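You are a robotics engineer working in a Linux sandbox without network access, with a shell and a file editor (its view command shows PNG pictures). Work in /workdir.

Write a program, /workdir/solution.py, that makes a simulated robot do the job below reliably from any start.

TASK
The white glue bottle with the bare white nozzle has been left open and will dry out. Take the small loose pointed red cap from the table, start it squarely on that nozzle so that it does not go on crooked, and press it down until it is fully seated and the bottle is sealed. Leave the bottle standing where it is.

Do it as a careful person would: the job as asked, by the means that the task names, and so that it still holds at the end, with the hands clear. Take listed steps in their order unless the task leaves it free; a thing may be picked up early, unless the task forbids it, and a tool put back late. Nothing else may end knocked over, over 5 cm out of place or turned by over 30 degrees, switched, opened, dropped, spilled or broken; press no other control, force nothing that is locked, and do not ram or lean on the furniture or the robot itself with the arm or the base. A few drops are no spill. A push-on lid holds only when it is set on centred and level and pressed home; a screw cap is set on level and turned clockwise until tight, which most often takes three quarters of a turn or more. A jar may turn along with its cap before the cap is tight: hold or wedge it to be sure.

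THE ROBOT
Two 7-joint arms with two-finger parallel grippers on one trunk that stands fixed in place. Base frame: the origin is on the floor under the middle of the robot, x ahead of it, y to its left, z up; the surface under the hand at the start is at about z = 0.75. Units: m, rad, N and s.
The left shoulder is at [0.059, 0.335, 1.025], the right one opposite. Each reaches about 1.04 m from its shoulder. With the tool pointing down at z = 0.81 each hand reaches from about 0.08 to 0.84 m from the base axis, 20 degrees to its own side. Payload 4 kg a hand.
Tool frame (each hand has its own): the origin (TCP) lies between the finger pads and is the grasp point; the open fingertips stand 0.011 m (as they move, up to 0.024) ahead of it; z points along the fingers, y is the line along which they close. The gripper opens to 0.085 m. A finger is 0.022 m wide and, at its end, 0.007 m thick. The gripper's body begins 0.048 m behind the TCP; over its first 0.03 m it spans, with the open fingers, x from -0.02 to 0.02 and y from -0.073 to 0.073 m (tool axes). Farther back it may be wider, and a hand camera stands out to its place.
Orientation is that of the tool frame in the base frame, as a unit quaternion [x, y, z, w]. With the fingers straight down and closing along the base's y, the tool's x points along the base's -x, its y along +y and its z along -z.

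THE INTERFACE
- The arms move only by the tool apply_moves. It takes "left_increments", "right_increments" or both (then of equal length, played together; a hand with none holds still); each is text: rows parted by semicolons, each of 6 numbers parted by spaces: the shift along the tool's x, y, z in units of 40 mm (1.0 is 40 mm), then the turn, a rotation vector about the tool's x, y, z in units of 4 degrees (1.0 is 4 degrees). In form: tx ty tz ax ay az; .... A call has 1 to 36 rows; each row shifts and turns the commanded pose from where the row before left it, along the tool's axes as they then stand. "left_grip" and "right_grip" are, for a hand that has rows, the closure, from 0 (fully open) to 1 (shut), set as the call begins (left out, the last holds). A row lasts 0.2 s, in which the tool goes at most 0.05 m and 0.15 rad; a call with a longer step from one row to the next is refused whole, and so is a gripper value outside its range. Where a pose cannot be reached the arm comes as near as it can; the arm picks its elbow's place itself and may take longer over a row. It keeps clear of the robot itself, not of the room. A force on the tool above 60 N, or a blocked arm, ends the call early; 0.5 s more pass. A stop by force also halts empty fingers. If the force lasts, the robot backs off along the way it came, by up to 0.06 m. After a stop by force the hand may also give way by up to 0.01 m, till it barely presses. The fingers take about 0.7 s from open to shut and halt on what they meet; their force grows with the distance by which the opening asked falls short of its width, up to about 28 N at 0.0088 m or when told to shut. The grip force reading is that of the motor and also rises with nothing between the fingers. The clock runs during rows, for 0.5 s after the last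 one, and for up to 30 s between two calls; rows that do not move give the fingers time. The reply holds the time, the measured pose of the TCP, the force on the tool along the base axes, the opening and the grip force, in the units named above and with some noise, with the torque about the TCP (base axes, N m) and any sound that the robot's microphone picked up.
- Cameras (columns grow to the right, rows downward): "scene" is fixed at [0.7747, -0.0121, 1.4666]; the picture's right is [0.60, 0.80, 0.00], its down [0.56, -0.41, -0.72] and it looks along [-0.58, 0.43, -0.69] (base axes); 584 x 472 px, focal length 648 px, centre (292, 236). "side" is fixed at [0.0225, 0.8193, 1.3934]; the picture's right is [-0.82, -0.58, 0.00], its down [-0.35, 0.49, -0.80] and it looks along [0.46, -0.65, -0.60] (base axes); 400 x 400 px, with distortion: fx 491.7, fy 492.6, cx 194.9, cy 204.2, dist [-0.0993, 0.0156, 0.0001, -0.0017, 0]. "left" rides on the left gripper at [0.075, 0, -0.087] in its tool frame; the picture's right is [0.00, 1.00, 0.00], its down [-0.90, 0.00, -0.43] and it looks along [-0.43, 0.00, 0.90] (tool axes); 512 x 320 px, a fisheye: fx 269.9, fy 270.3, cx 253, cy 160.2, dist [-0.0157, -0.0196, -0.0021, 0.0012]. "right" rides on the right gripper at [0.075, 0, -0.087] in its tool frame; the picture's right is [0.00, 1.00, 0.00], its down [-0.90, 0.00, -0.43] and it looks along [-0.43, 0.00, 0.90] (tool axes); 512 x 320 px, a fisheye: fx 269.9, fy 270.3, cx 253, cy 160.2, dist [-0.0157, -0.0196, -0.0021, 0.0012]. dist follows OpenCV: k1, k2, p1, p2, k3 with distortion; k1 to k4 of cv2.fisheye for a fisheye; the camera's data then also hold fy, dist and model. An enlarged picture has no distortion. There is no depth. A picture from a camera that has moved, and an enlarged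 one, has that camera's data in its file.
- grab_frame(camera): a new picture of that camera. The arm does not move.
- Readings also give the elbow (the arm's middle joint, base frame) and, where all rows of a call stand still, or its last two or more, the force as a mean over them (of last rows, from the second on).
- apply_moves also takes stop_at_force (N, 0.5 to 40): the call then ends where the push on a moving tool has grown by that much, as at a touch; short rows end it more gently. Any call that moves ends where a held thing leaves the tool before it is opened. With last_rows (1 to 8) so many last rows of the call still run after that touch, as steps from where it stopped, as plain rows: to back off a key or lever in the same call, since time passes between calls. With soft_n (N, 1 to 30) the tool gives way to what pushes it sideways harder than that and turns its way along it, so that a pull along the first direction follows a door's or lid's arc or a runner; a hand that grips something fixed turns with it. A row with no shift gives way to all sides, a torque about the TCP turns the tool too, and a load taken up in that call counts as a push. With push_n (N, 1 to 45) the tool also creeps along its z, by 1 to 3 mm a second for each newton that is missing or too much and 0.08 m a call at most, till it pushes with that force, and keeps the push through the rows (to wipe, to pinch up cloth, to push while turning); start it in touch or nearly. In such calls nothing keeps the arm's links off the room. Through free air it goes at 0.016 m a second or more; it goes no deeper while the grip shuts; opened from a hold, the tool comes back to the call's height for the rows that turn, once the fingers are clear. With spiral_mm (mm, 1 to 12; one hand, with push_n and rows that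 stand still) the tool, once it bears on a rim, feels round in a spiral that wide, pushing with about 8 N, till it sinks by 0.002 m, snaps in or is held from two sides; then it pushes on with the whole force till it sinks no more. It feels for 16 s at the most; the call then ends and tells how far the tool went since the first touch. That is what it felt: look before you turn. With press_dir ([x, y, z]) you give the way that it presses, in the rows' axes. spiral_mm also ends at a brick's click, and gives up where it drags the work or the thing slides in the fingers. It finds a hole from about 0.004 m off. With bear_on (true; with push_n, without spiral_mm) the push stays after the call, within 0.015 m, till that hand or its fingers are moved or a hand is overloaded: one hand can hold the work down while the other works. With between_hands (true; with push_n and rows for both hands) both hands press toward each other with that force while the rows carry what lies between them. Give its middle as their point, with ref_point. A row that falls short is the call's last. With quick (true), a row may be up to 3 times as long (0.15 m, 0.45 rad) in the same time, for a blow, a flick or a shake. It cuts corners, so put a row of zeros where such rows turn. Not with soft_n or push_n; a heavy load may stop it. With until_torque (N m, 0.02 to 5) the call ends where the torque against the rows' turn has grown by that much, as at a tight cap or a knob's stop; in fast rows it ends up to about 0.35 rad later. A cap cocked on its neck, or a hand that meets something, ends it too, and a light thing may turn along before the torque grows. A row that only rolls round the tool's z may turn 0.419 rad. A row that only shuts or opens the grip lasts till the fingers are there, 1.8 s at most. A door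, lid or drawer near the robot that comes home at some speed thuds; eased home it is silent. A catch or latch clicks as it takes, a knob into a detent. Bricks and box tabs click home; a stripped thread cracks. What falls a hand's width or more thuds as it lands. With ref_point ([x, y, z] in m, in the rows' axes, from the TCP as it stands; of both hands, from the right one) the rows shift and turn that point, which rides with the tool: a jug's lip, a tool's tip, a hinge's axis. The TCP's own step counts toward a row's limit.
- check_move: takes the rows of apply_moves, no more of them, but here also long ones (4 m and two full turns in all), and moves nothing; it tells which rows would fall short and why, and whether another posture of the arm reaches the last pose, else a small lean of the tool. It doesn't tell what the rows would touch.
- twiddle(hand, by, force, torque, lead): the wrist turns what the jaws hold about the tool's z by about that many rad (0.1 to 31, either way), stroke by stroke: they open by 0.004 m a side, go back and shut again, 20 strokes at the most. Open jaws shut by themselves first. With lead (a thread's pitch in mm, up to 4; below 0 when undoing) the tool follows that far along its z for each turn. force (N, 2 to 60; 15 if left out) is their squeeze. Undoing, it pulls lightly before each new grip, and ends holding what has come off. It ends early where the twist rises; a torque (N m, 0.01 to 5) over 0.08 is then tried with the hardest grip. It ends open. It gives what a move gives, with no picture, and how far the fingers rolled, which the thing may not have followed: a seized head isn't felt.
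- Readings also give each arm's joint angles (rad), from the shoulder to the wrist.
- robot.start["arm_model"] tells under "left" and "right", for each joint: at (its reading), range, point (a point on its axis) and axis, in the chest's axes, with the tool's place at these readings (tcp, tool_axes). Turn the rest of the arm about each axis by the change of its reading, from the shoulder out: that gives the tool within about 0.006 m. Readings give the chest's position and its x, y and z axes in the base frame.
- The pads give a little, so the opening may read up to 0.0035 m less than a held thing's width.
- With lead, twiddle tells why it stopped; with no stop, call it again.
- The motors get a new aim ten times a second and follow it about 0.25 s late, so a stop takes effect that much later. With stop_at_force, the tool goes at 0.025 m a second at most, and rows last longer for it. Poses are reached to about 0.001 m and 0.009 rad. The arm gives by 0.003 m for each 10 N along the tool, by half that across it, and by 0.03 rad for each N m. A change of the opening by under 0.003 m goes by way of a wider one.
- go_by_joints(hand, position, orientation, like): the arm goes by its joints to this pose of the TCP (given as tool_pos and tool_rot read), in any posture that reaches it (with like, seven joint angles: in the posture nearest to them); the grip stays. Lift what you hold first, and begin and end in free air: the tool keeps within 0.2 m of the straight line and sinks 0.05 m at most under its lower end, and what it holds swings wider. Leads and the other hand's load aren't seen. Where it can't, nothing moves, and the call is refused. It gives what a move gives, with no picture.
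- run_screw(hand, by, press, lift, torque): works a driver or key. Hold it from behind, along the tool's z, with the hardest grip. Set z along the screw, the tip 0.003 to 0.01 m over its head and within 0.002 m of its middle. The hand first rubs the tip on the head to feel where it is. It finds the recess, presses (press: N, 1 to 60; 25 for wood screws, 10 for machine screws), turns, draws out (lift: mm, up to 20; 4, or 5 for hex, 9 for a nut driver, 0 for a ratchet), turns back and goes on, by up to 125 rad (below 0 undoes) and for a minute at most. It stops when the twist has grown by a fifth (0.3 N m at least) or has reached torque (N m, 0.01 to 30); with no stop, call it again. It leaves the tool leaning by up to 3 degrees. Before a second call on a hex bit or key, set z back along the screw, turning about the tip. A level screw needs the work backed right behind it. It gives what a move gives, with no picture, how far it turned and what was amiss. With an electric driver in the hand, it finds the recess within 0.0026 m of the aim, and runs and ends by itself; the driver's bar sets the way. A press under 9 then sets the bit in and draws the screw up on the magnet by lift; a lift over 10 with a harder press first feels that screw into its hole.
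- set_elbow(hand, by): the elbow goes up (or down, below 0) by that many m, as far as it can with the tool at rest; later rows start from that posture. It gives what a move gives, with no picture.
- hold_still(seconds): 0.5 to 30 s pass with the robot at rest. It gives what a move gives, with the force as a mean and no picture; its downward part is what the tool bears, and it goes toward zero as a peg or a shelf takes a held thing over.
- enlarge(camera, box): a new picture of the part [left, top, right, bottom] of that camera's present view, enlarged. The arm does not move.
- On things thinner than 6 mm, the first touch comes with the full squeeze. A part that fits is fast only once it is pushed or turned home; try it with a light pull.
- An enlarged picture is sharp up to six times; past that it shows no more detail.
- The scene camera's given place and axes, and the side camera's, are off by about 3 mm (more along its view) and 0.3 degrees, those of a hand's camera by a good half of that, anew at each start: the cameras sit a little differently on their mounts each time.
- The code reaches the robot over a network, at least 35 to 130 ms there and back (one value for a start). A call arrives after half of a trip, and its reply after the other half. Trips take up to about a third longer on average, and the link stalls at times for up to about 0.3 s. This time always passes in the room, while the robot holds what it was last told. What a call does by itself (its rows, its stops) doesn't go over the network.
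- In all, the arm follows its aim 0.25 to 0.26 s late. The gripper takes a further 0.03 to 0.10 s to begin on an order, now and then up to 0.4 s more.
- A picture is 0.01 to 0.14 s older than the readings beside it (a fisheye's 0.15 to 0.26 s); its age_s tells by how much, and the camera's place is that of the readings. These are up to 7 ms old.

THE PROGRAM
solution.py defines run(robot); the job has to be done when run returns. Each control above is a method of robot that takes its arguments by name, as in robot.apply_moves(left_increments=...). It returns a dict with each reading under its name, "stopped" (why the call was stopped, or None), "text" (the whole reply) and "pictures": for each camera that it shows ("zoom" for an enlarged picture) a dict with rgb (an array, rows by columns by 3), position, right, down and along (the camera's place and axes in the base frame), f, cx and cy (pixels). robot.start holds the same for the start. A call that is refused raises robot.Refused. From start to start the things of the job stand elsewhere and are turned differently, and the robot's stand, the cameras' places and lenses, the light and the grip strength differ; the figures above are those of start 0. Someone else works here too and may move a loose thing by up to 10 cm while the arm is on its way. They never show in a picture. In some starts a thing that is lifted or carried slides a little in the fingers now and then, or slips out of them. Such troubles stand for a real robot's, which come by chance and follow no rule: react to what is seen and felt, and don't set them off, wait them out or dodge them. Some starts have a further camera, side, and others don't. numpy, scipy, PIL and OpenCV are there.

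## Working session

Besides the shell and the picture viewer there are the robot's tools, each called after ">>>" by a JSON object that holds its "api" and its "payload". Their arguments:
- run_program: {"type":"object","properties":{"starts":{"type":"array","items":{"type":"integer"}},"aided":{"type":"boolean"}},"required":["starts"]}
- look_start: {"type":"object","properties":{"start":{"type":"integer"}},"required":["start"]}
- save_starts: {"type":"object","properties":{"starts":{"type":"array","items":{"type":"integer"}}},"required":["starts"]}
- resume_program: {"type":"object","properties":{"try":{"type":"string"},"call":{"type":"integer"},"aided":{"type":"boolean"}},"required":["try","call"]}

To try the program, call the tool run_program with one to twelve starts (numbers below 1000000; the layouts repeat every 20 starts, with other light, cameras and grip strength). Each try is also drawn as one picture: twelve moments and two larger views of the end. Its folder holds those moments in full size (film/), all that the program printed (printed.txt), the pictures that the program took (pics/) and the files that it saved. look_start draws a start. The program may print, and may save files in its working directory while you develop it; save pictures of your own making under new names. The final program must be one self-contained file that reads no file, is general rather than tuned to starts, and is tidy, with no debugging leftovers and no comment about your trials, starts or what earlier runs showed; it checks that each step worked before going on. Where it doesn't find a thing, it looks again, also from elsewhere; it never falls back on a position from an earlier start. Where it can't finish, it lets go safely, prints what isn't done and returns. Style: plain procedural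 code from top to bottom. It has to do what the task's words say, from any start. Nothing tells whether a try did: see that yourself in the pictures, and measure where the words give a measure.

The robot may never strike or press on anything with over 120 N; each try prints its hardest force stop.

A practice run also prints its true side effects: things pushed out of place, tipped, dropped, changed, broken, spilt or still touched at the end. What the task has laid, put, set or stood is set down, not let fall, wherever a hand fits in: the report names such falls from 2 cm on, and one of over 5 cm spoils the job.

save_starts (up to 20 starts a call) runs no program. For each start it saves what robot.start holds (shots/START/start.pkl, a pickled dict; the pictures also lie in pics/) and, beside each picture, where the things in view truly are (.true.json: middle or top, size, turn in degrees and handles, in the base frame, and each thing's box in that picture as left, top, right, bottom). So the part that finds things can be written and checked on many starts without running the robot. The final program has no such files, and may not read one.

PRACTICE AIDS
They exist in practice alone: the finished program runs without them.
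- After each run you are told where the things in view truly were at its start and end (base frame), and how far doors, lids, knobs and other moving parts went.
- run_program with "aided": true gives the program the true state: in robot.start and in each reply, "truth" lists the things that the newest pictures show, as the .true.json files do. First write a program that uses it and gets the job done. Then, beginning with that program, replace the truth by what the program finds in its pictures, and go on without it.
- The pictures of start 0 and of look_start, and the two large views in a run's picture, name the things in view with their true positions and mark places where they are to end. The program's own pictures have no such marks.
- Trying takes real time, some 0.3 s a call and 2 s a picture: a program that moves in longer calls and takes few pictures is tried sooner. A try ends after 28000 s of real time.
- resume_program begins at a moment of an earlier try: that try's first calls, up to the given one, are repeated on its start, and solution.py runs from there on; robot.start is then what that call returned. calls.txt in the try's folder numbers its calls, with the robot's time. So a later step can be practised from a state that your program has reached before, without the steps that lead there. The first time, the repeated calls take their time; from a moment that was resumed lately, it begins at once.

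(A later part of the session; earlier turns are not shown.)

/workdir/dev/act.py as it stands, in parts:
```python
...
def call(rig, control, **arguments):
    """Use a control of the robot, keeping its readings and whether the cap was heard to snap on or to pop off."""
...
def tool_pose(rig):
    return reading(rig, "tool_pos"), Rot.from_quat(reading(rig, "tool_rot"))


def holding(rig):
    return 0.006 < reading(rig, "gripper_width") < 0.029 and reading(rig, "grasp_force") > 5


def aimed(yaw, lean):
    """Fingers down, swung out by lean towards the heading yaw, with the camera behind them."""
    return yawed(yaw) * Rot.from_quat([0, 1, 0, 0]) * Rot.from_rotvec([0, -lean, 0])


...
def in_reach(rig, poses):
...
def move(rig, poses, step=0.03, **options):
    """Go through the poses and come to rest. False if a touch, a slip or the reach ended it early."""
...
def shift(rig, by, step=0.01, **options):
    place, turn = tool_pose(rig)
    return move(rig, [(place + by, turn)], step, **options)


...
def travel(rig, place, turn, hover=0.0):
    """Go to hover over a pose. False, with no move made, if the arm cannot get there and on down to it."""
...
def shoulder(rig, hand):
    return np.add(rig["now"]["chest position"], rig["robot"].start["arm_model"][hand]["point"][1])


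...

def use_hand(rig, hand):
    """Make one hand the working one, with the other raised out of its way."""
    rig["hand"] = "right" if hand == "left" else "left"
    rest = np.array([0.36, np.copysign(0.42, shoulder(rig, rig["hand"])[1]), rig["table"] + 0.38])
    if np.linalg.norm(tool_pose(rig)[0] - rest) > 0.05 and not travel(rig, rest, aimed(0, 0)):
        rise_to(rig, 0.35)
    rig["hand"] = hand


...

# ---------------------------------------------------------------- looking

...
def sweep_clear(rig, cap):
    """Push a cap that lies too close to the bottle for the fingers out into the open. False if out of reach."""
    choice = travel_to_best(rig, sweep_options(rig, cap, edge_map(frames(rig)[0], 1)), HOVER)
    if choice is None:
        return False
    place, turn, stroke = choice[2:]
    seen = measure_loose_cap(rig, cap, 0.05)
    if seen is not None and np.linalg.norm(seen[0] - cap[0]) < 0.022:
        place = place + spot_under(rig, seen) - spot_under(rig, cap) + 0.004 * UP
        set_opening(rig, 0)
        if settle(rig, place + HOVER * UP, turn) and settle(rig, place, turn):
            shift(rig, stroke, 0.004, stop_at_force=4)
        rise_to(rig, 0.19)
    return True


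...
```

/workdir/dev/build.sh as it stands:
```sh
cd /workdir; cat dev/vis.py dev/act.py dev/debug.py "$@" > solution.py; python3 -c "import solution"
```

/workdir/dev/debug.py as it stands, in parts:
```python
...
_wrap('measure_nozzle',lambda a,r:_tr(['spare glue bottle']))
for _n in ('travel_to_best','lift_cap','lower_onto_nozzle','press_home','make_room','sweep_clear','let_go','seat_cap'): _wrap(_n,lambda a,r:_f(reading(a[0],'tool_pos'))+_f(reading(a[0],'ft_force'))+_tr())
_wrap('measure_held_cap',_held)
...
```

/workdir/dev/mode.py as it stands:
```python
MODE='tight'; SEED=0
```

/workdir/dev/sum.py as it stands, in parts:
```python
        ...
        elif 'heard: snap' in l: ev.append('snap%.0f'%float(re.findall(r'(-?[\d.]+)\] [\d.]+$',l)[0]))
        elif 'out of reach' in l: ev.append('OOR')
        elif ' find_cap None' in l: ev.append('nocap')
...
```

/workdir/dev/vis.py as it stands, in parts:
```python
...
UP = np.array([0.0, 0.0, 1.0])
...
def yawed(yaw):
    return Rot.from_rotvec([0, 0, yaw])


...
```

View /workdir/runs/022_start44/film.png

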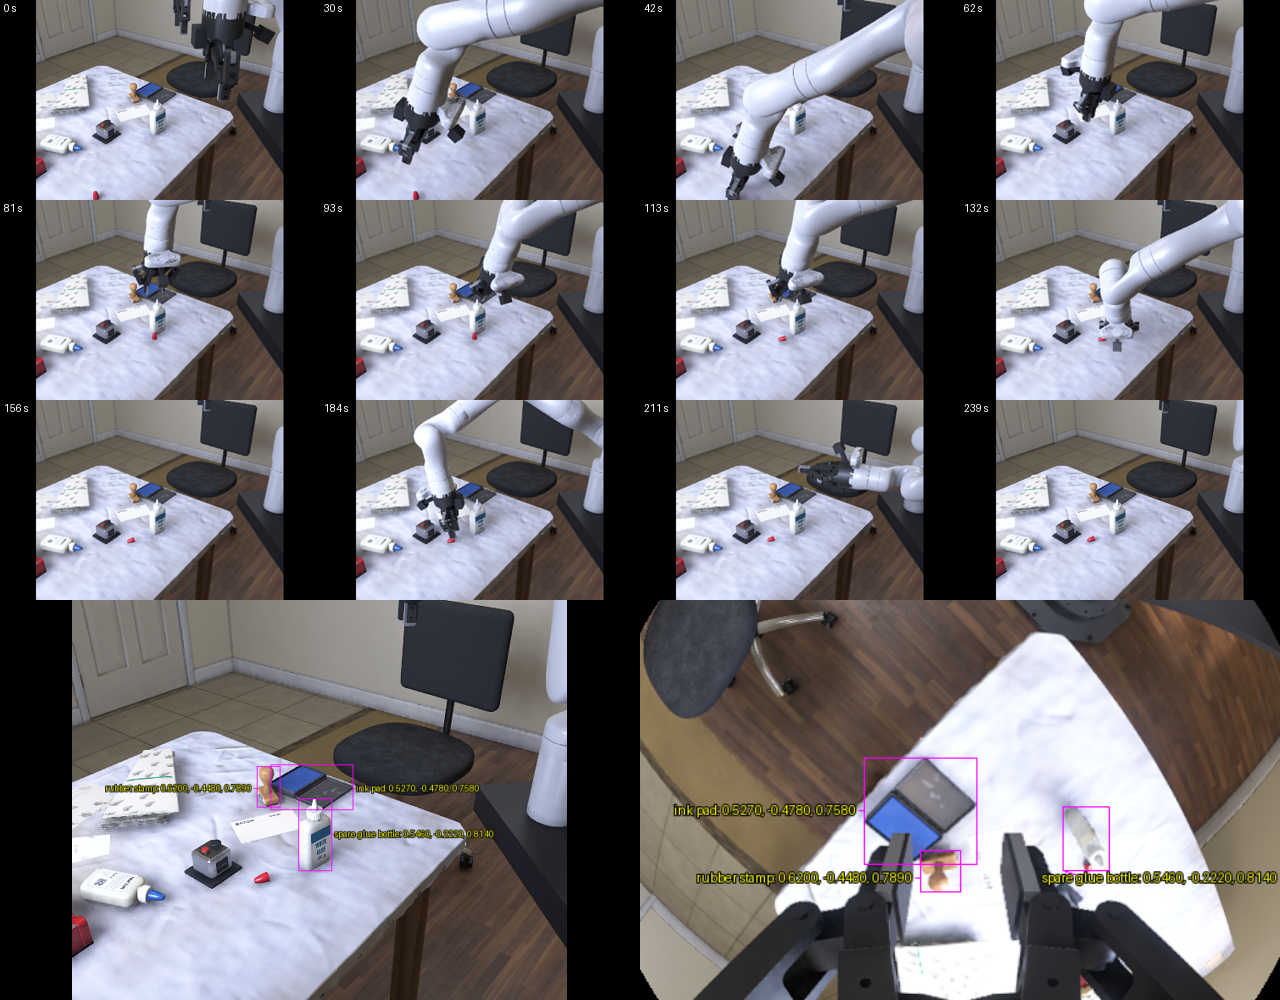

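```bash
cd /workdir/dev; python3 - <<'E'
s=open('act.py').read()
old=s[s.index('def use_hand(rig, hand):'):s.index('# ---------------------------------------------------------------- looking')]
new='''def park(rig):
    """Raise the hand out of the way on its own side, by the joints if the arm is too twisted. True if it is there."""
    hand, down = rig["hand"], aimed(0, 0)
    rest = np.array([0.36, np.copysign(0.42, shoulder(rig, hand)[1]), rig["table"] + 0.38])
    place, turn = tool_pose(rig)
    if np.linalg.norm(place - rest) > 0.05 and not travel(rig, rest, down):
        rises = [[(place + 0.12 * UP, turn * yawed(roll))] for roll in (0, 0.4, -0.4)]
        move(rig, next((poses for poses in rises if in_reach(rig, poses)), []))
        try:
            call(rig, "go_by_joints", hand=hand, position=rest.tolist(), orientation=down.as_quat().tolist())
        except rig["robot"].Refused:
            return False
    return np.linalg.norm(tool_pose(rig)[0] - rest) <= 0.05


def use_hand(rig, hand):
    """Make one hand the working one, if the other can be got out of its way."""
    rig["hand"] = "right" if hand == "left" else "left"
    if park(rig):
        rig["hand"] = hand
    return rig["hand"] == hand


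def travel_to_best(rig, options, hover):
    """Hover over the cheapest of the options (cost, hand, place, turn, ...) that is in reach, and return it."""
    options = sorted((option for option in options if np.isfinite(option[0])), key=lambda option: option[0])
    for hand in dict.fromkeys(option[1] for option in options):
        if holding(rig) or use_hand(rig, hand):
            for option in [option for option in options if option[1] == hand][:14]:
                if travel(rig, option[2], option[3], hover):
                    return option
            if not holding(rig):
                park(rig)
    return None


'''
s=s.replace(old,new)
s=s.replace('shift(rig, stroke, 0.004, stop_at_force=4)','shift(rig, stroke, 0.004, stop_at_force=10)')
open('act.py','w').write(s)
E
grep -n "travel_to_best" act.py; awk 'length>120' act.py vis.py; sed -n '/^def measure_cap_on_bottle/,/^# ---/p' act.py
```

```text
172:def travel_to_best(rig, options, hover):
461:    choice = travel_to_best(rig, ways_to_take(rig, cap), HOVER)
473:    choice = travel_to_best(rig, [option for option in options if option[0] < 20], HOVER)
475:        choice = travel_to_best(rig, options, HOVER)
492:    choice = travel_to_best(rig, options, 0.02)
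520:    choice = travel_to_best(rig, sweep_options(rig, cap, edge_map(frames(rig)[0], 1)), HOVER)
541:    if travel_to_best(rig, options, 0.045) is None:
633:    choice = travel_to_best(rig, options, 0.02)
def measure_cap_on_bottle(rig):
    """The bottle's foot, how far (m) the cap is over its seat and how far (rad) it leans; None if it is not on."""
    foot, yaw = rig["bottle"]
    view = zoom(rig, rig["hand"], foot + 0.113 * UP, 0.036)
    if view is None:
        return None
    _, foot, _ = match_bottle([view], foot, 0.014, 0.0008, [yaw], [(SEATED_CAP, 60), (COLLAR, 100)])
    foot, _, _ = fit_pose([view], [(SEATED_CAP, 1), (COLLAR, 100)], any_edges, foot, yawed(yaw),
                          [0.003, 0.003, 0.002] + [1e-5] * 3, [0.0015, 0.001, 0.0005, 0.0004])
    share, (mouth, axis) = fit_cap(view, (foot + SEAT * UP, UP), [0.0004, 0.0004, 0.004] + [0.1] * 3)
    if share < 0.55:
        return None
    rig["bottle"] = np.r_[foot[:2], rig["table"]], yaw
    return foot, mouth[2] - foot[2] - SEAT, np.arccos(axis[2])


# ---------------------------------------------------------------- the job
```

```bash
cd /workdir/dev; python3 - <<'E'
s=open('act.py').read()
s=s.replace('        if holding(rig) or use_hand(rig, hand):\n','        if (hand == rig["hand"] and holding(rig)) or use_hand(rig, hand):\n')
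open('act.py','w').write(s)
d=open('debug.py').read()
d=d.replace("'sweep_clear','let_go'","'sweep_clear','park','let_go'")
open('debug.py','w').write(d)
m=open('sum.py').read()
m=m.replace("        elif 'out of reach' in l","        elif 'blocked' in l: ev.append('BLOCKED')\n        elif ' park False' in l: ev.append('PARK-')\n        elif 'out of reach' in l")
open('sum.py','w').write(m)
E
cd /workdir; bash dev/build.sh dev/inject.py dev/mode.py; grep -c "" solution.py; python3 dev/sum.py 021; python3 dev/sum.py 020
```

```text
1115
021_start40 noreach1 stand stand SWEEP LYING travel_to_best- ROOM LYING g1.7/2 snap2 g1.0/1 | The cap is seated and the bottle is sealed.
021_start41 noreach1 stand stand SWEEP stand g0.9/0 snap1 g-0.0/0 | The cap is seated and the bottle is sealed.
021_start44 noreach33 stand stand SWEEP LYING travel_to_best- travel_to_best- SWEEP ROOM LYING OOR BLOCKED cap_on_bottle- g1.7/1 snap1 g0.4/1 | The cap is seated and the bottle is sealed.
021_start47 noreach1 stand stand SWEEP stand g0.6/1 snap2 g-0.2/0 | The cap is seated and the bottle is sealed.
021_start49 noreach1 stand stand SWEEP stand g1.1/2 snap14 g0.1/1 | The cap is seated and the bottle is sealed.
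021_start52 noreach0 stand stand SWEEP stand g1.1/1 snap2 g-0.2/0 | The cap is seated and the bottle is sealed.
020_start100 noreach0 stand g0.7/1 snap4 g0.2/1 | The cap is seated and the bottle is sealed.
020_start101 noreach0 stand SLIP held_cap- held_cap- stand SLIP held_cap- held_cap- LYING travel_to_best- travel_to_best- ROOM LYING travel_to_best- travel_to_best- ROOM LYING travel_to_best- travel_to_best- ROOM LYING travel_to_best- travel_to_best- ROOM LYING travel_to_best- travel_to_best- ROOM LYING travel_to_best- travel_to_best- ROOM LYING travel_to_best- travel_to_best- ROOM LYING travel_to_best- travel_to_best- ROOM LYING travel_to_best- travel_to_best- ROOM LYING travel_to_best- travel_to_best- ROOM LYING travel_to_best- travel_to_best- ROOM LYING travel_to_best- travel_to_best- ROOM LYING travel_to_best- travel_to_best- ROOM LYING travel_to_best- travel_to_best- ROOM | Not done: the cap is not on the nozzle.
020_start102 noreach0 stand g1.6/2 snap4 g0.5/1 | The cap is seated and the bottle is sealed.
020_start103 noreach1 stand SLIP held_cap- held_cap- stand g1.6/2 snap14 g0.0/1 | The cap is seated and the bottle is sealed.
020_start104 noreach0 stand g1.3/0 snap1 g-0.1/0 | The cap is seated and the bottle is sealed.
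020_start105 noreach1 stand g2.4/0 snap14 g1.2/1 OOR | The cap is seated and the bottle is sealed.
020_start106 noreach0 stand g1.4/1 snap15 g0.6/1 | The cap is seated and the bottle is sealed.
020_start107 noreach0 stand g2.9/1 snap2 g1.3/1 | The cap is seated and the bottle is sealed.
020_start108 noreach0 stand SLIP held_cap- held_cap- stand g1.6/0 snap2 g0.1/0 | The cap is seated and the bottle is sealed.
020_start109 noreach0 stand g0.8/2 snap2 g-0.4/0 | The cap is seated and the bottle is sealed.
```

>>> {"api": "run_program", "payload": {"starts": [44,41,47,49,53,56], "aided": true}}

```text
start 44: the program ran to its end; ended at 264 s after 174 calls; force stops 0; side effects: none; picture: runs/023_start44/film.png
truly, at the start (base frame, m): spare glue bottle middle [0.545, -0.221, 0.814], turned 37.0 degrees; batch card middle [0.624, -0.349, 0.75], turned -163.0 degrees; count key middle [0.712, -0.223, 0.804], slid to -0.0 (shut 0.0, open 0.006); rubber stamp middle [0.62, -0.448, 0.789], turned 107.0 degrees; clear key middle [0.728, -0.207, 0.803], slid to -0.0 (shut 0.0, open 0.006); ink pad middle [0.527, -0.478, 0.758], turned 45.0 degrees; tally counter middle [0.721, -0.219, 0.773], turned 45.0 degrees; spare glue cap middle [0.735, 0.042, 0.763], turned 45.0 degrees
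truly, at the end (base frame, m): spare glue bottle middle [0.545, -0.221, 0.814], turned 37.0 degrees; spare glue cap middle [0.545, -0.221, 0.872], turned -49.0 degrees; count key middle [0.712, -0.223, 0.804], slid to -0.0 (shut 0.0, open 0.006); clear key middle [0.728, -0.207, 0.803], slid to -0.0 (shut 0.0, open 0.006); tally counter middle [0.721, -0.219, 0.773], turned 45.0 degrees; batch card middle [0.624, -0.349, 0.75], turned -163.0 degrees; rubber stamp middle [0.62, -0.448, 0.789], turned 107.0 degrees; paste cap middle [0.803, -0.147, 0.765], turned 67.0 degrees; ink pad middle [0.527, -0.478, 0.758], turned 45.0 degrees; paper paste bottle middle [0.856, -0.169, 0.765], turned 67.0 degrees
truly, parts that move: count key slides from 0 (shut) to 6 (open) mm: -0 at the start, -0 to -0 on the way, -0 at the end; clear key slides from 0 (shut) to 6 (open) mm: -0 at the start, -0 to -0 on the way, -0 at the end; tape roll turns from 0 (shut) to 360 (open) degrees: -0 at the start, -0 to -0 on the way, -0 at the end
The cap is seated and the bottle is sealed.

start 41: the program ran to its end; ended at 204 s after 128 calls; force stops 0; side effects: none; picture: runs/023_start41/film.png
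truly, at the start (base frame, m): spare glue bottle middle [0.585, -0.121, 0.814], turned 117.0 degrees; batch card middle [0.624, -0.278, 0.75], turned -163.0 degrees; rubber stamp middle [0.62, -0.377, 0.789], turned 107.0 degrees; ink pad middle [0.527, -0.407, 0.758], turned 45.0 degrees; count key middle [0.712, -0.152, 0.804], slid to -0.0 (shut 0.0, open 0.006); clear key middle [0.728, -0.136, 0.803], slid to -0.0 (shut 0.0, open 0.006); tally counter middle [0.721, -0.149, 0.773], turned 45.0 degrees; paste cap middle [0.803, -0.076, 0.765], turned 67.0 degrees
truly, at the end (base frame, m): spare glue bottle middle [0.584, -0.121, 0.814], turned 116.0 degrees; spare glue cap middle [0.584, -0.121, 0.872], turned -49.0 degrees; count key middle [0.712, -0.152, 0.804], slid to -0.0 (shut 0.0, open 0.006); clear key middle [0.728, -0.136, 0.803], slid to -0.0 (shut 0.0, open 0.006); tally counter middle [0.721, -0.149, 0.773], turned 45.0 degrees; batch card middle [0.624, -0.278, 0.75], turned -163.0 degrees; paste cap middle [0.803, -0.076, 0.765], turned 67.0 degrees; rubber stamp middle [0.62, -0.377, 0.789], turned 107.0 degrees; paper paste bottle middle [0.856, -0.099, 0.765], turned 67.0 degrees; ink pad middle [0.527, -0.407, 0.758], turned 45.0 degrees; tape roll middle [0.966, -0.039, 0.802], turned to -0.0 degrees (shut 0.0, open 360.0); tape dispenser middle [0.953, -0.027, 0.782], turned 137.0 degrees
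truly, parts that move: count key slides from 0 (shut) to 6 (open) mm: -0 at the start, -0 to -0 on the way, -0 at the end; clear key slides from 0 (shut) to 6 (open) mm: -0 at the start, -0 to -0 on the way, -0 at the end; tape roll turns from 0 (shut) to 360 (open) degrees: -0 at the start, -0 to -0 on the way, -0 at the end
The cap is seated and the bottle is sealed.

start 47: the program ran to its end; ended at 200 s after 190 calls; force stops 0; side effects: none; picture: runs/023_start47/film.png
truly, at the start (base frame, m): spare glue bottle middle [0.496, -0.214, 0.814], turned -148.0 degrees; count key middle [0.677, -0.258, 0.804], slid to -0.0 (shut 0.0, open 0.006); batch card middle [0.589, -0.384, 0.75], turned -163.0 degrees; rubber stamp middle [0.585, -0.483, 0.789], turned 107.0 degrees; tally counter middle [0.686, -0.255, 0.773], turned 45.0 degrees; spare glue cap middle [0.7, 0.007, 0.763], turned 45.0 degrees; ink pad middle [0.492, -0.513, 0.758], turned 45.0 degrees
truly, at the end (base frame, m): spare glue bottle middle [0.495, -0.215, 0.814], turned -148.0 degrees; spare glue cap middle [0.495, -0.215, 0.872], turned -47.0 degrees; count key middle [0.677, -0.258, 0.804], slid to -0.0 (shut 0.0, open 0.006); clear key middle [0.693, -0.242, 0.803], slid to -0.0 (shut 0.0, open 0.006); tally counter middle [0.686, -0.255, 0.773], turned 45.0 degrees; batch card middle [0.589, -0.384, 0.75], turned -163.0 degrees; rubber stamp middle [0.585, -0.483, 0.789], turned 107.0 degrees; paste cap middle [0.768, -0.182, 0.765], turned 67.0 degrees; ink pad middle [0.492, -0.513, 0.758], turned 45.0 degrees; paper paste bottle middle [0.821, -0.205, 0.765], turned 67.0 degrees
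truly, parts that move: count key slides from 0 (shut) to 6 (open) mm: -0 at the start, -0 to -0 on the way, -0 at the end; tape roll turns from 0 (shut) to 360 (open) degrees: -0 at the start, -0 to -0 on the way, -0 at the end; clear key slides from 0 (shut) to 6 (open) mm: -0 at the start, -0 to -0 on the way, -0 at the end
The cap is seated and the bottle is sealed.

start 49: the program ran to its end; ended at 203 s after 131 calls; force stops 0; side effects: none; picture: runs/023_start49/film.png
truly, at the start (base frame, m): spare glue bottle middle [0.499, -0.163, 0.814], turned 36.0 degrees; rubber stamp middle [0.585, -0.412, 0.789], turned 107.0 degrees; batch card middle [0.589, -0.313, 0.75], turned -163.0 degrees; count key middle [0.677, -0.188, 0.804], slid to -0.0 (shut 0.0, open 0.006); ink pad middle [0.492, -0.442, 0.758], turned 45.0 degrees; clear key middle [0.693, -0.171, 0.803], slid to -0.0 (shut 0.0, open 0.006); tally counter middle [0.686, -0.184, 0.773], turned 45.0 degrees; spare glue cap middle [0.7, 0.078, 0.763], turned 45.0 degrees
truly, at the end (base frame, m): spare glue bottle middle [0.499, -0.163, 0.814], turned 36.0 degrees; spare glue cap middle [0.499, -0.163, 0.872], turned -67.0 degrees; count key middle [0.677, -0.188, 0.804], slid to -0.0 (shut 0.0, open 0.006); clear key middle [0.693, -0.171, 0.803], slid to -0.0 (shut 0.0, open 0.006); tally counter middle [0.686, -0.184, 0.773], turned 45.0 degrees; batch card middle [0.589, -0.313, 0.75], turned -163.0 degrees; rubber stamp middle [0.585, -0.412, 0.789], turned 107.0 degrees; paste cap middle [0.768, -0.112, 0.765], turned 67.0 degrees; ink pad middle [0.492, -0.442, 0.758], turned 45.0 degrees; paper paste bottle middle [0.821, -0.134, 0.765], turned 67.0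 degrees
truly, parts that move: count key slides from 0 (shut) to 6 (open) mm: -0 at the start, -0 to -0 on the way, -0 at the end; clear key slides from 0 (shut) to 6 (open) mm: -0 at the start, -0 to -0 on the way, -0 at the end; tape roll turns from 0 (shut) to 360 (open) degrees: -0 at the start, -0 to -0 on the way, -0 at the end
The cap is seated and the bottle is sealed.

start 53: the program ran to its end; ended at 390 s after 342 calls; force stops 0; side effects: spare glue/cap tipped; picture: runs/023_start53/film.png
truly, at the start (base frame, m): spare glue bottle middle [0.66, -0.109, 0.814], turned -131.0 degrees; rubber stamp middle [0.585, -0.412, 0.789], turned 107.0 degrees; batch card middle [0.589, -0.313, 0.75], turned -163.0 degrees; spare glue cap middle [0.7, 0.078, 0.763], turned 45.0 degrees; count key middle [0.677, -0.188, 0.804], slid to -0.0 (shut 0.0, open 0.006); ink pad middle [0.492, -0.442, 0.758], turned 45.0 degrees; clear key middle [0.693, -0.171, 0.803], slid to -0.0 (shut 0.0, open 0.006); tally counter middle [0.686, -0.184, 0.773], turned 45.0 degrees
truly, at the end (base frame, m): spare glue bottle middle [0.66, -0.109, 0.814], turned -131.0 degrees; clear key middle [0.693, -0.171, 0.803], slid to -0.0 (shut 0.0, open 0.006); count key middle [0.677, -0.188, 0.804], slid to -0.0 (shut 0.0, open 0.006); paste cap middle [0.768, -0.112, 0.765], turned 67.0 degrees; tally counter middle [0.686, -0.184, 0.773], turned 45.0 degrees; paper paste bottle middle [0.821, -0.134, 0.765], turned 67.0 degrees; tape roll middle [0.93, -0.074, 0.802], turned to 0.0 degrees (shut 0.0, open 360.0); tape dispenser middle [0.917, -0.062, 0.782], turned 137.0 degrees; spare glue cap middle [0.903, 0.028, 0.756], turned 174.0 degrees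; pen cap middle [0.948, -0.032, 0.757], turned 44.0 degrees; batch card middle [0.589, -0.313, 0.75], turned -163.0 degrees; ballpoint pen middle [0.99, -0.067, 0.755], turned 44.0 degrees; ink pad middle [0.492, -0.442, 0.758], turned 45.0 degrees; rubber stamp middle [0.585, -0.412, 0.789], turned 107.0 degrees; clear plastic bag middle [1.055, 0.03, 0.772]; banded pouch stack middle [1.062, 0.004, 0.774], turned 45.0 degrees
truly, parts that move: count key slides from 0 (shut) to 6 (open) mm: -0 at the start, -0 to -0 on the way, -0 at the end; clear key slides from 0 (shut) to 6 (open) mm: -0 at the start, -0 to -0 on the way, -0 at the end; tape roll turns from 0 (shut) to 360 (open) degrees: -0 at the start, -0 to -0 on the way, 0 at the end
Not done: the cap is not on the nozzle.

start 56: the program ran to its end; ended at 230 s after 153 calls; force stops 0; side effects: none; picture: runs/023_start56/film.png
truly, at the start (base frame, m): spare glue bottle middle [0.569, -0.06, 0.814], turned -51.0 degrees; count key middle [0.712, -0.223, 0.804], slid to -0.0 (shut 0.0, open 0.006); clear key middle [0.728, -0.207, 0.803], slid to -0.0 (shut 0.0, open 0.006); tally counter middle [0.721, -0.219, 0.773], turned 45.0 degrees; batch card middle [0.624, -0.349, 0.75], turned -163.0 degrees; spare glue cap middle [0.735, 0.042, 0.763], turned 45.0 degrees
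truly, at the end (base frame, m): spare glue bottle middle [0.569, -0.061, 0.814], turned -51.0 degrees; spare glue cap middle [0.569, -0.061, 0.872], turned -26.0 degrees; count key middle [0.712, -0.223, 0.804], slid to -0.0 (shut 0.0, open 0.006); clear key middle [0.728, -0.207, 0.803], slid to -0.0 (shut 0.0, open 0.006); tally counter middle [0.721, -0.219, 0.773], turned 45.0 degrees; paste cap middle [0.803, -0.147, 0.765], turned 67.0 degrees; batch card middle [0.624, -0.349, 0.75], turned -163.0 degrees; paper paste bottle middle [0.856, -0.169, 0.765], turned 67.0 degrees; ink pad middle [0.527, -0.478, 0.758], turned 45.0 degrees; rubber stamp middle [0.62, -0.448, 0.789], turned 107.0 degrees
truly, parts that move: count key slides from 0 (shut) to 6 (open) mm: -0 at the start, -0 to -0 on the way, -0 at the end; clear key slides from 0 (shut) to 6 (open) mm: -0 at the start, -0 to -0 on the way, -0 at the end; tape roll turns from 0 (shut) to 360 (open) degrees: -0 at the start, -0 to -0 on the way, -0 at the end
The cap is seated and the bottle is sealed.
```

```bash
cd /workdir; python3 dev/sum.py 023 | cut -c1-700; grep -E "INJECT|sweep_clear|make_room|find_cap|travel_to_best|lift_cap|!" runs/023_start53/log.txt | cut -c1-210 | head -50
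```

```text
023_start41 noreach2 stand stand SWEEP LYING g1.1/0 snap1 g-0.3/0 | The cap is seated and the bottle is sealed.
023_start44 noreach1 stand SLIP LYING SWEEP LYING nozzle- nozzle- g1.3/0 snap0 g0.4/1 | The cap is seated and the bottle is sealed.
023_start47 noreach35 stand stand SWEEP LYING g1.2/2 snap12 g0.0/1 | The cap is seated and the bottle is sealed.
023_start49 noreach4 stand stand SWEEP LYING g0.8/1 snap2 g-0.1/0 | The cap is seated and the bottle is sealed.
023_start53 noreach4 stand SLIP LYING SWEEP LYING lift_cap- LYING travel_to_best- SLIP ROOM LYING SLIP lift_cap- LYING SLIP held_cap- held_cap- stand SLIP held_cap- held_cap- LYING travel_to_best- travel_to_best- travel_to_best- SWEEP travel_to_best- ROOM LYING travel_to_best- travel_to_best- travel_to_best- SWEEP travel_to_best- ROOM LYING travel_to_best- travel_to_best- travel_to_best- SWEEP travel_to_best- ROOM LYING travel_to_best- travel_to_best- travel_to_best- SWEEP travel_to_best- ROOM LYING travel_to_best- travel_to_best- travel_to_best- SWEEP travel_to_best- ROOM LYING travel_to_best- travel_to_best- travel_to_best- SWEEP travel_to_best- ROOM LYING travel_to_best- travel_to_best- t
023_start56 noreach1 stand SLIP LYING SWEEP LYING travel_to_best- ROOM LYING g1.8/1 snap15 g1.3/0 | The cap is seated and the bottle is sealed.
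0.0 find_cap ([0.6968, 0.0873, 0.7487],[0.0031, -0.0078, 1.0])   T [0.7, 0.078, 0.763] t0
24.8 travel_to_best (0.515,left,[0.6906, 0.0895, 0.7763],R[0.32, -0.12, -0.94],-0.349,0.349)  [0.691, 0.0893, 0.9166][0.2, 0.6, 0.3] T [0.7, 0.078, 0.763] t0
   ! 40.7 ['stopped in row 8 (left hand): the force on the tool changed by as much as was asked; the c'] [0.6942, 0.08, 0.7754] [-0.7, -0.1, 0.7] 0.0359
46.2 lift_cap ([0.0012, -0.0007, 0.0274],[-0.3572, 0.1043, -0.9282])  [0.6949, 0.0796, 0.7888][-0.3, -0.2, -0.1] T [0.701, 0.079, 0.776] t6
   ! 51.8 ['heard: thud', 'stopped in row 22 (left hand): the held thing left the tool; the commanded pose is now the'] [0.6891, 0.0485, 0.9345] [-0.8, 0.8, 0.2] 0.0002
INJECT [0.666, -0.0472, 0.7892]  T [0.703, 0.002, 0.756] t97 [0.66, -0.109, 0.814] t0
60.0 find_cap ([0.6995, 0.0238, 0.7549],[-0.0256, -0.9922, -0.1218])   T [0.703, 0.002, 0.756] t97
68.3 travel_to_best (0.251,left,[0.6797, -0.0099, 0.7763],R[0.47, -0.17, -0.87],[0.0274, 0.0752, 0.0])  [0.6788, -0.0107, 0.9157][-0.2, 0.8, -0.5] T [0.703, 0.002, 0.756] t97
87.6 sweep_clear True  [0.7079, 0.0543, 0.9401][0.8, 0.4, -0.8] T [0.734, 0.026, 0.756] t97
89.5 find_cap ([0.7302, 0.0482, 0.7549],[0.0117, -0.9927, -0.1204])   T [0.734, 0.026, 0.756] t97
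109.5 travel_to_best (14.6,right,[0.7304, 0.0301, 0.7764],R[-0.01, 0.47, -0.88],1.58,0.489)  [0.73, 0.031, 0.9156][0.1, 0.0, -0.3] T [0.734, 0.026, 0.756] t97
   ! 123.0 ['stopped in row 9 (right hand): the force on the tool changed by as much as was asked; the '] [0.7339, 0.0186, 0.7755] [-0.7, -0.4, 0.5] 0.0359
127.3 lift_cap None  [0.7371, 0.016, 0.7837][0.2, -4.5, 6.6] T [0.739, 0.03, 0.756] t98
132.3 find_cap ([0.742, 0.0518, 0.7547],[-0.1743, -0.9771, -0.1223])   T [0.744, 0.03, 0.756] t97
132.3 travel_to_best None  [0.7343, 0.0194, 0.9328][-0.2, -0.1, -0.1] T [0.744, 0.03, 0.756] t97
153.9 travel_to_best (11.2,left,[0.7404, 0.0528, 0.7763],R[0.0, -0.5, -0.87],-1.57,0.524)  [0.7395, 0.0524, 0.9165][-0.1, 0.7, 0.2] T [0.744, 0.03, 0.756] t97
   ! 169.6 ['stopped in row 9 (left hand): the force on the tool changed by as much as was asked; the c'] [0.7443, 0.0397, 0.7755] [-0.9, -0.1, 1.5] 0.0362
175.1 lift_cap ([0.0098, -0.0003, 0.0149],[-0.7849, -0.0038, 0.6196])  [0.743, 0.0391, 0.7897][-0.2, -0.6, -1.1] T [0.743, 0.031, 0.77] t99
   ! 190.3 ['stopped in row 23 (left hand): the held thing left the tool; the commanded pose is now the'] [0.7102, 0.0727, 0.9341] [-0.3, -0.2, -0.6] 0.0
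191.3 travel_to_best (10.9,left,[0.6905, 0.0898, 0.7816],R[0.19, -0.07, -0.98])  [0.7102, 0.0726, 0.9341][0.6, 0.2, 0.0] T [0.775, 0.077, 0.756] t97
191.3 make_room None  [0.7102, 0.0726, 0.9341][0.6, 0.2, 0.0] T [0.775, 0.077, 0.756] t97
194.4 find_cap ([0.7804, 0.0959, 0.755],[-0.7152, -0.6868, -0.1294])   T [0.775, 0.077, 0.756] t97
211.3 travel_to_best (5.94,right,[0.7674, 0.0833, 0.7764],R[0.34, 0.33, -0.88],0.765,0.489)  [0.7668, 0.0833, 0.9161][0.5, 0.6, 0.4] T [0.775, 0.077, 0.756] t97
   ! 227.9 ['stopped in row 7 (right hand): the force on the tool changed by as much as was asked; the '] [0.77, 0.0735, 0.7754] [-0.8, 1.1, 1.0] 0.0357
   ! 231.7 ['stopped in row 4 (right hand): the held thing left the tool; the commanded pose is now the'] [0.7701, 0.0735, 0.7768] [0.3, 0.1, 1.2] 0.0
231.7 lift_cap None  [0.7701, 0.0735, 0.7768][0.3, 0.1, 1.2] T [0.845, 0.148, 0.756] t97
236.5 find_cap ([0.8528, 0.1532, 0.7544],[-0.9036, 0.4102, -0.1233])   T [0.845, 0.148, 0.756] t97
252.1 travel_to_best (3.96,left,[0.8363, 0.1607, 0.7764],R[0.43, -0.19, -0.88],-0.426,0.489)  [0.8369, 0.1605, 0.9174][-0.7, -0.6, 0.2] T [0.845, 0.148, 0.756] t97
   ! 265.5 ['stopped in row 9 (left hand): the force on the tool changed by as much as was asked; the c'] [0.8417, 0.1484, 0.7754] [-0.5, -0.7, 1.2] 0.036
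271.1 lift_cap ([-0.0081, -0.0007, 0.0267],[0.9553, 0.0156, -0.2953])  [0.8411, 0.1484, 0.7891][-0.5, 0.4, 0.8] T [0.844, 0.147, 0.769] t98
   ! 276.5 ['heard: thud', 'stopped in row 14 (left hand): the held thing left the tool; the commanded pose is now the'] [0.8088, 0.1118, 0.9322] [-0.2, -0.6, -0.5] 0.0
277.6 travel_to_best (3.43,left,[0.6415, -0.084, 0.8742],R[0.66, -0.69, -0.3])  [0.809, 0.1122, 0.9329][0.5, 0.1, 0.5] T [0.845, 0.126, 0.763] t0
280.7 find_cap ([0.8423, 0.1352, 0.7489],[0.0032, -0.0072, 1.0])   T [0.845, 0.126, 0.763] t0
286.7 travel_to_best (1.15,left,[0.8326, 0.1368, 0.7763],R[0.49, -0.09, -0.87],-0.175,0.524)  [0.8326, 0.1381, 0.9164][0.9, -0.5, -0.5] T [0.845, 0.126, 0.763] t0
   ! 302.3 ['stopped in row 8 (left hand): the force on the tool changed by as much as was asked; the c'] [0.8361, 0.1268, 0.7753] [0.5, 0.1, 0.4] 0.0362
307.9 lift_cap ([0.002, 0.0, 0.0269],[-0.3408, -0.0765, -0.937])  [0.8359, 0.1269, 0.7889][0.1, 0.0, -0.1] T [0.845, 0.125, 0.776] t5
   ! 314.0 ['heard: thud', 'stopped in row 18 (left hand): the held thing left the tool; the commanded pose is now the'] [0.6847, -0.0565, 0.9278] [-1.4, -1.3, 0.5] 0.0
315.1 travel_to_best (0.274,left,[0.6517, -0.0959, 0.8844],R[0.3, -0.18, -0.94])  [0.685, -0.0557, 0.929][-0.2, -0.4, 0.4] T [0.903, 0.028, 0.756] t98
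318.2 find_cap ([0.9107, 0.0349, 0.7571],[-0.322, -0.9388, -0.1219])   T [0.903, 0.028, 0.756] t98
318.2 travel_to_best None  [0.6848, -0.0559, 0.939][0.3, -0.3, 0.1] T [0.903, 0.028, 0.756] t98
318.2 travel_to_best None  [0.6848, -0.0559, 0.939][0.3, -0.3, 0.1] T [0.903, 0.028, 0.756] t98
318.2 travel_to_best None  [0.6848, -0.0559, 0.939][0.3, -0.3, 0.1] T [0.903, 0.028, 0.756] t98
318.2 sweep_clear False  [0.6848, -0.0559, 0.939][0.3, -0.3, 0.1] T [0.903, 0.028, 0.756] t98
318.2 travel_to_best None  [0.6848, -0.0559, 0.939][0.3, -0.3, 0.1] T [0.903, 0.028, 0.756] t98
318.2 make_room None  [0.6848, -0.0559, 0.939][0.3, -0.3, 0.1] T [0.903, 0.028, 0.756] t98
325.9 find_cap ([0.9106, 0.035, 0.7571],[-0.3226, -0.9386, -0.1219])   T [0.903, 0.028, 0.756] t98
325.9 travel_to_best None  [0.6848, -0.0558, 0.939][0.1, -0.5, -0.4] T [0.903, 0.028, 0.756] t98
325.9 travel_to_best None  [0.6848, -0.0558, 0.939][0.1, -0.5, -0.4] T [0.903, 0.028, 0.756] t98
325.9 travel_to_best None  [0.6848, -0.0558, 0.939][0.1, -0.5, -0.4] T [0.903, 0.028, 0.756] t98
325.9 sweep_clear False  [0.6848, -0.0558, 0.939][0.1, -0.5, -0.4] T [0.903, 0.028, 0.756] t98
```

View /workdir/runs/023_start53/film.png

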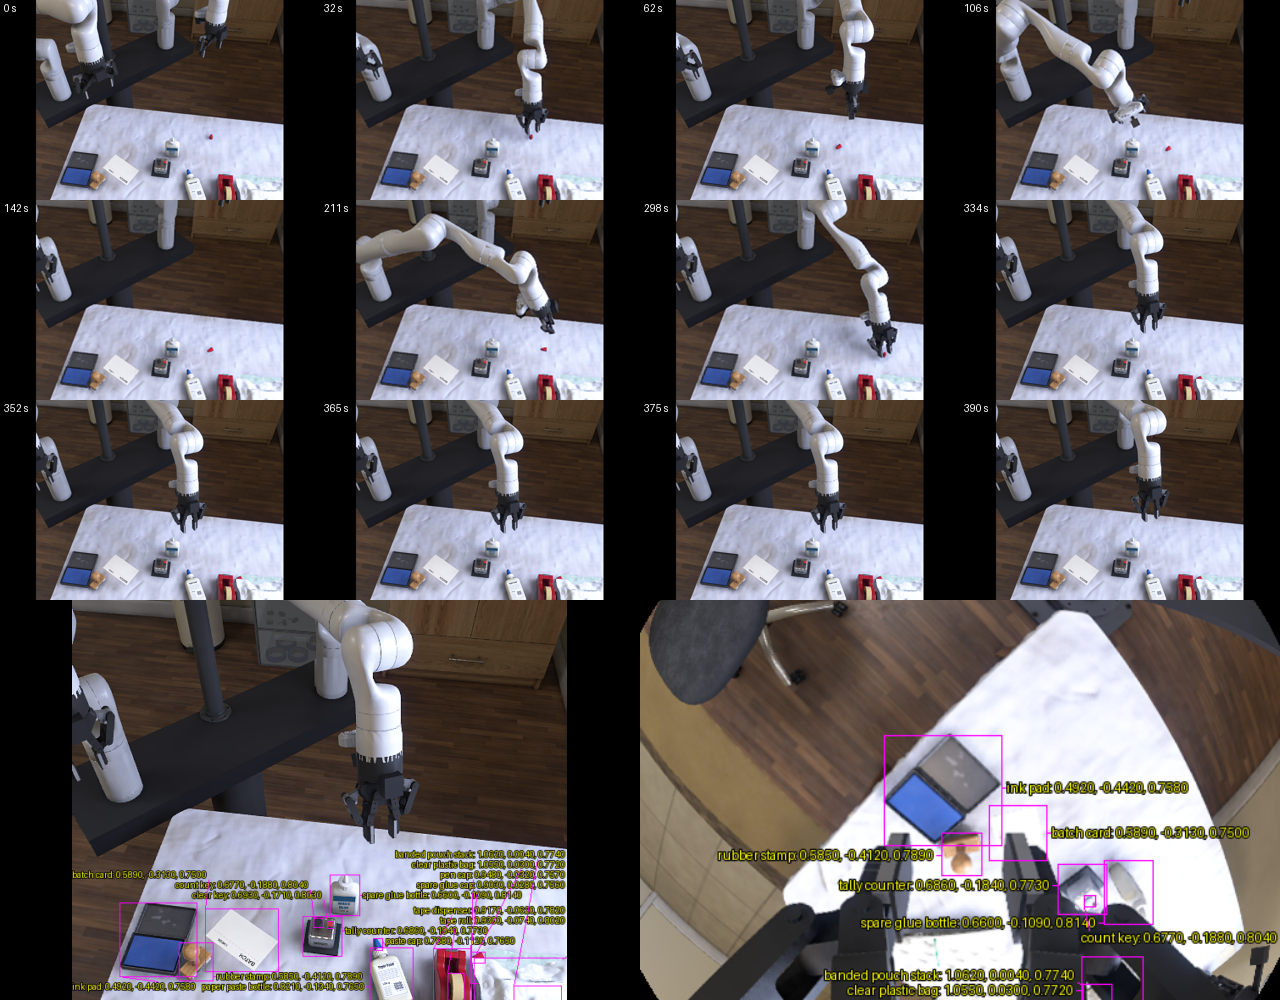

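```bash
cd /workdir; cat > dev/slips.py <<'E'
import glob,re,numpy as np,collections
tot=collections.OrderedDict()
for d in sorted(glob.glob('/workdir/runs/0*_start*')):
    try: L=open(d+'/log.txt').read().split('\n')
    except Exception: continue
    n=d.split('/')[-1]; lift=None; carries=0; out=[]
    for i,l in enumerate(L):
        m=re.match(r'([\d.]+) lift_cap \(\[(.*?)\],\[(.*?)\]\)\s+\[(.*?)\]',l)
        if m: lift=(float(m[1]),eval(m[2]),eval(m[3]),eval(m[4])); carries+=1
        if 'left the tool' in l:
            t=float(l.split()[1]); row=re.search(r'row (\d+)',l)[1]; p=eval(re.findall(r'\[[-\d., ]+\]',l)[0])
            nxt=next((x for x in L[i:] if ' find_cap ' in x),'')
            m=re.search(r'find_cap \(\[(.*?)\],\[(.*?)\]',nxt)
            q=eval(m[1]) if m else None; ax=eval(m[2]) if m else None
            out.append('   t+%.1f row %s z %.3f moved %.2f held %s -> %s %s %s'%(t-lift[0] if lift else -1,row,p[2]-.75,np.linalg.norm(np.subtract(p,lift[3])[:2]) if lift else -1,'stand' if lift and lift[2][2]<-.8 else 'lie','%.3f'%np.linalg.norm(np.subtract(p,q)[:2]) if q else None,'up' if ax and ax[2]>.5 else 'lie',q))
    tot[n]=(carries,out)
print(len(tot),'runs',sum(c for c,o in tot.values()),'carries',sum(len(o) for c,o in tot.values()),'slips')
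for n,(c,o) in tot.items():
    if o: print(n,'carries',c); print('\n'.join(o))
print([ (n[:3]+':'+n.split('start')[1],c) for n,(c,o) in tot.items() if not o and c])
E
python3 dev/slips.py
```

```text
72 runs 28 carries 29 slips
010_start5 carries 0
   t+-1.0 row 8 z 0.174 moved -1.00 held lie -> None lie None
011_start2 carries 0
   t+-1.0 row 15 z 0.182 moved -1.00 held lie -> 0.093 up (0.398, 0.456, 0.7486)
011_start7 carries 0
   t+-1.0 row 9 z 0.175 moved -1.00 held lie -> 0.034 up (0.697, 0.0106, 0.7493)
   t+-1.0 row 18 z 0.183 moved -1.00 held lie -> 0.097 up (0.5907, -0.1, 0.7496)
012_start2 carries 0
   t+-1.0 row 25 z 0.183 moved -1.00 held lie -> 0.068 up (0.4232, 0.3139, 0.7478)
012_start5 carries 0
   t+-1.0 row 15 z 0.178 moved -1.00 held lie -> 0.030 up (0.7109, 0.0325, 0.7476)
013_start7 carries 0
   t+-1.0 row 10 z 0.051 moved -1.00 held lie -> 0.012 up (0.6897, -0.0018, 0.7491)
   t+-1.0 row 10 z 0.039 moved -1.00 held lie -> 0.038 lie (0.6792, -0.036, 0.7565)
015_start18 carries 0
   t+-1.0 row 11 z 0.183 moved -1.00 held lie -> 0.038 lie (0.6853, 0.0646, 0.7513)
016_start21 carries 0
   t+-1.0 row 20 z 0.180 moved -1.00 held lie -> 0.071 up (0.6622, 0.0033, 0.7483)
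016_start23 carries 0
   t+-1.0 row 11 z 0.179 moved -1.00 held lie -> 0.047 lie (0.5602, -0.0173, 0.7566)
016_start26 carries 0
   t+-1.0 row 2 z 0.026 moved -1.00 held lie -> 0.130 lie (0.691, -0.0591, 0.7541)
016_start28 carries 0
   t+-1.0 row 4 z 0.035 moved -1.00 held lie -> 0.031 lie (0.7649, -0.0116, 0.7551)
   t+-1.0 row 35 z 0.185 moved -1.00 held lie -> 0.224 lie (0.7118, -0.344, 0.7568)
017_start22 carries 0
   t+-1.0 row 16 z 0.179 moved -1.00 held lie -> 0.075 up (0.4007, 0.4643, 0.749)
017_start25 carries 0
   t+-1.0 row 4 z 0.102 moved -1.00 held lie -> 0.060 lie (0.6718, 0.0466, 0.7571)
017_start28 carries 0
   t+-1.0 row 10 z 0.179 moved -1.00 held lie -> 0.044 up (0.7423, 0.0426, 0.7462)
019_start32 carries 0
   t+-1.0 row 7 z 0.158 moved -1.00 held lie -> 0.005 up (0.436, 0.5038, 0.7502)
020_start101 carries 0
   t+-1.0 row 15 z 0.176 moved -1.00 held lie -> 0.091 up (0.6878, 0.0499, 0.7471)
   t+-1.0 row 21 z 0.181 moved -1.00 held lie -> 0.028 lie (0.5985, -0.0979, 0.7529)
020_start103 carries 0
   t+-1.0 row 7 z 0.169 moved -1.00 held lie -> 0.016 up (0.7392, 0.0335, 0.7483)
020_start108 carries 0
   t+-1.0 row 9 z 0.179 moved -1.00 held lie -> 0.032 up (0.7301, 0.0482, 0.7489)
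023_start44 carries 2
   t+14.5 row 26 z 0.184 moved 0.28 held stand -> 0.035 lie (0.5943, -0.1671, 0.7602)
023_start53 carries 4
   t+5.6 row 22 z 0.184 moved 0.03 held stand -> 0.027 lie (0.6995, 0.0238, 0.7549)
   t+15.2 row 23 z 0.184 moved 0.05 held lie -> 0.074 lie (0.7804, 0.0959, 0.755)
   t+56.6 row 4 z 0.027 moved 0.04 held lie -> 0.115 lie (0.8528, 0.1532, 0.7544)
   t+5.4 row 14 z 0.182 moved 0.05 held lie -> 0.041 up (0.8423, 0.1352, 0.7489)
   t+6.1 row 18 z 0.178 moved 0.24 held stand -> 0.244 lie (0.9107, 0.0349, 0.7571)
023_start56 carries 3
   t+4.7 row 19 z 0.180 moved 0.14 held stand -> 0.040 lie (0.6622, -0.0261, 0.7562)
[('021:40', 3), ('021:41', 2), ('021:44', 2), ('021:47', 2), ('021:49', 2), ('021:52', 2), ('023:41', 2), ('023:47', 2), ('023:49', 2)]
```

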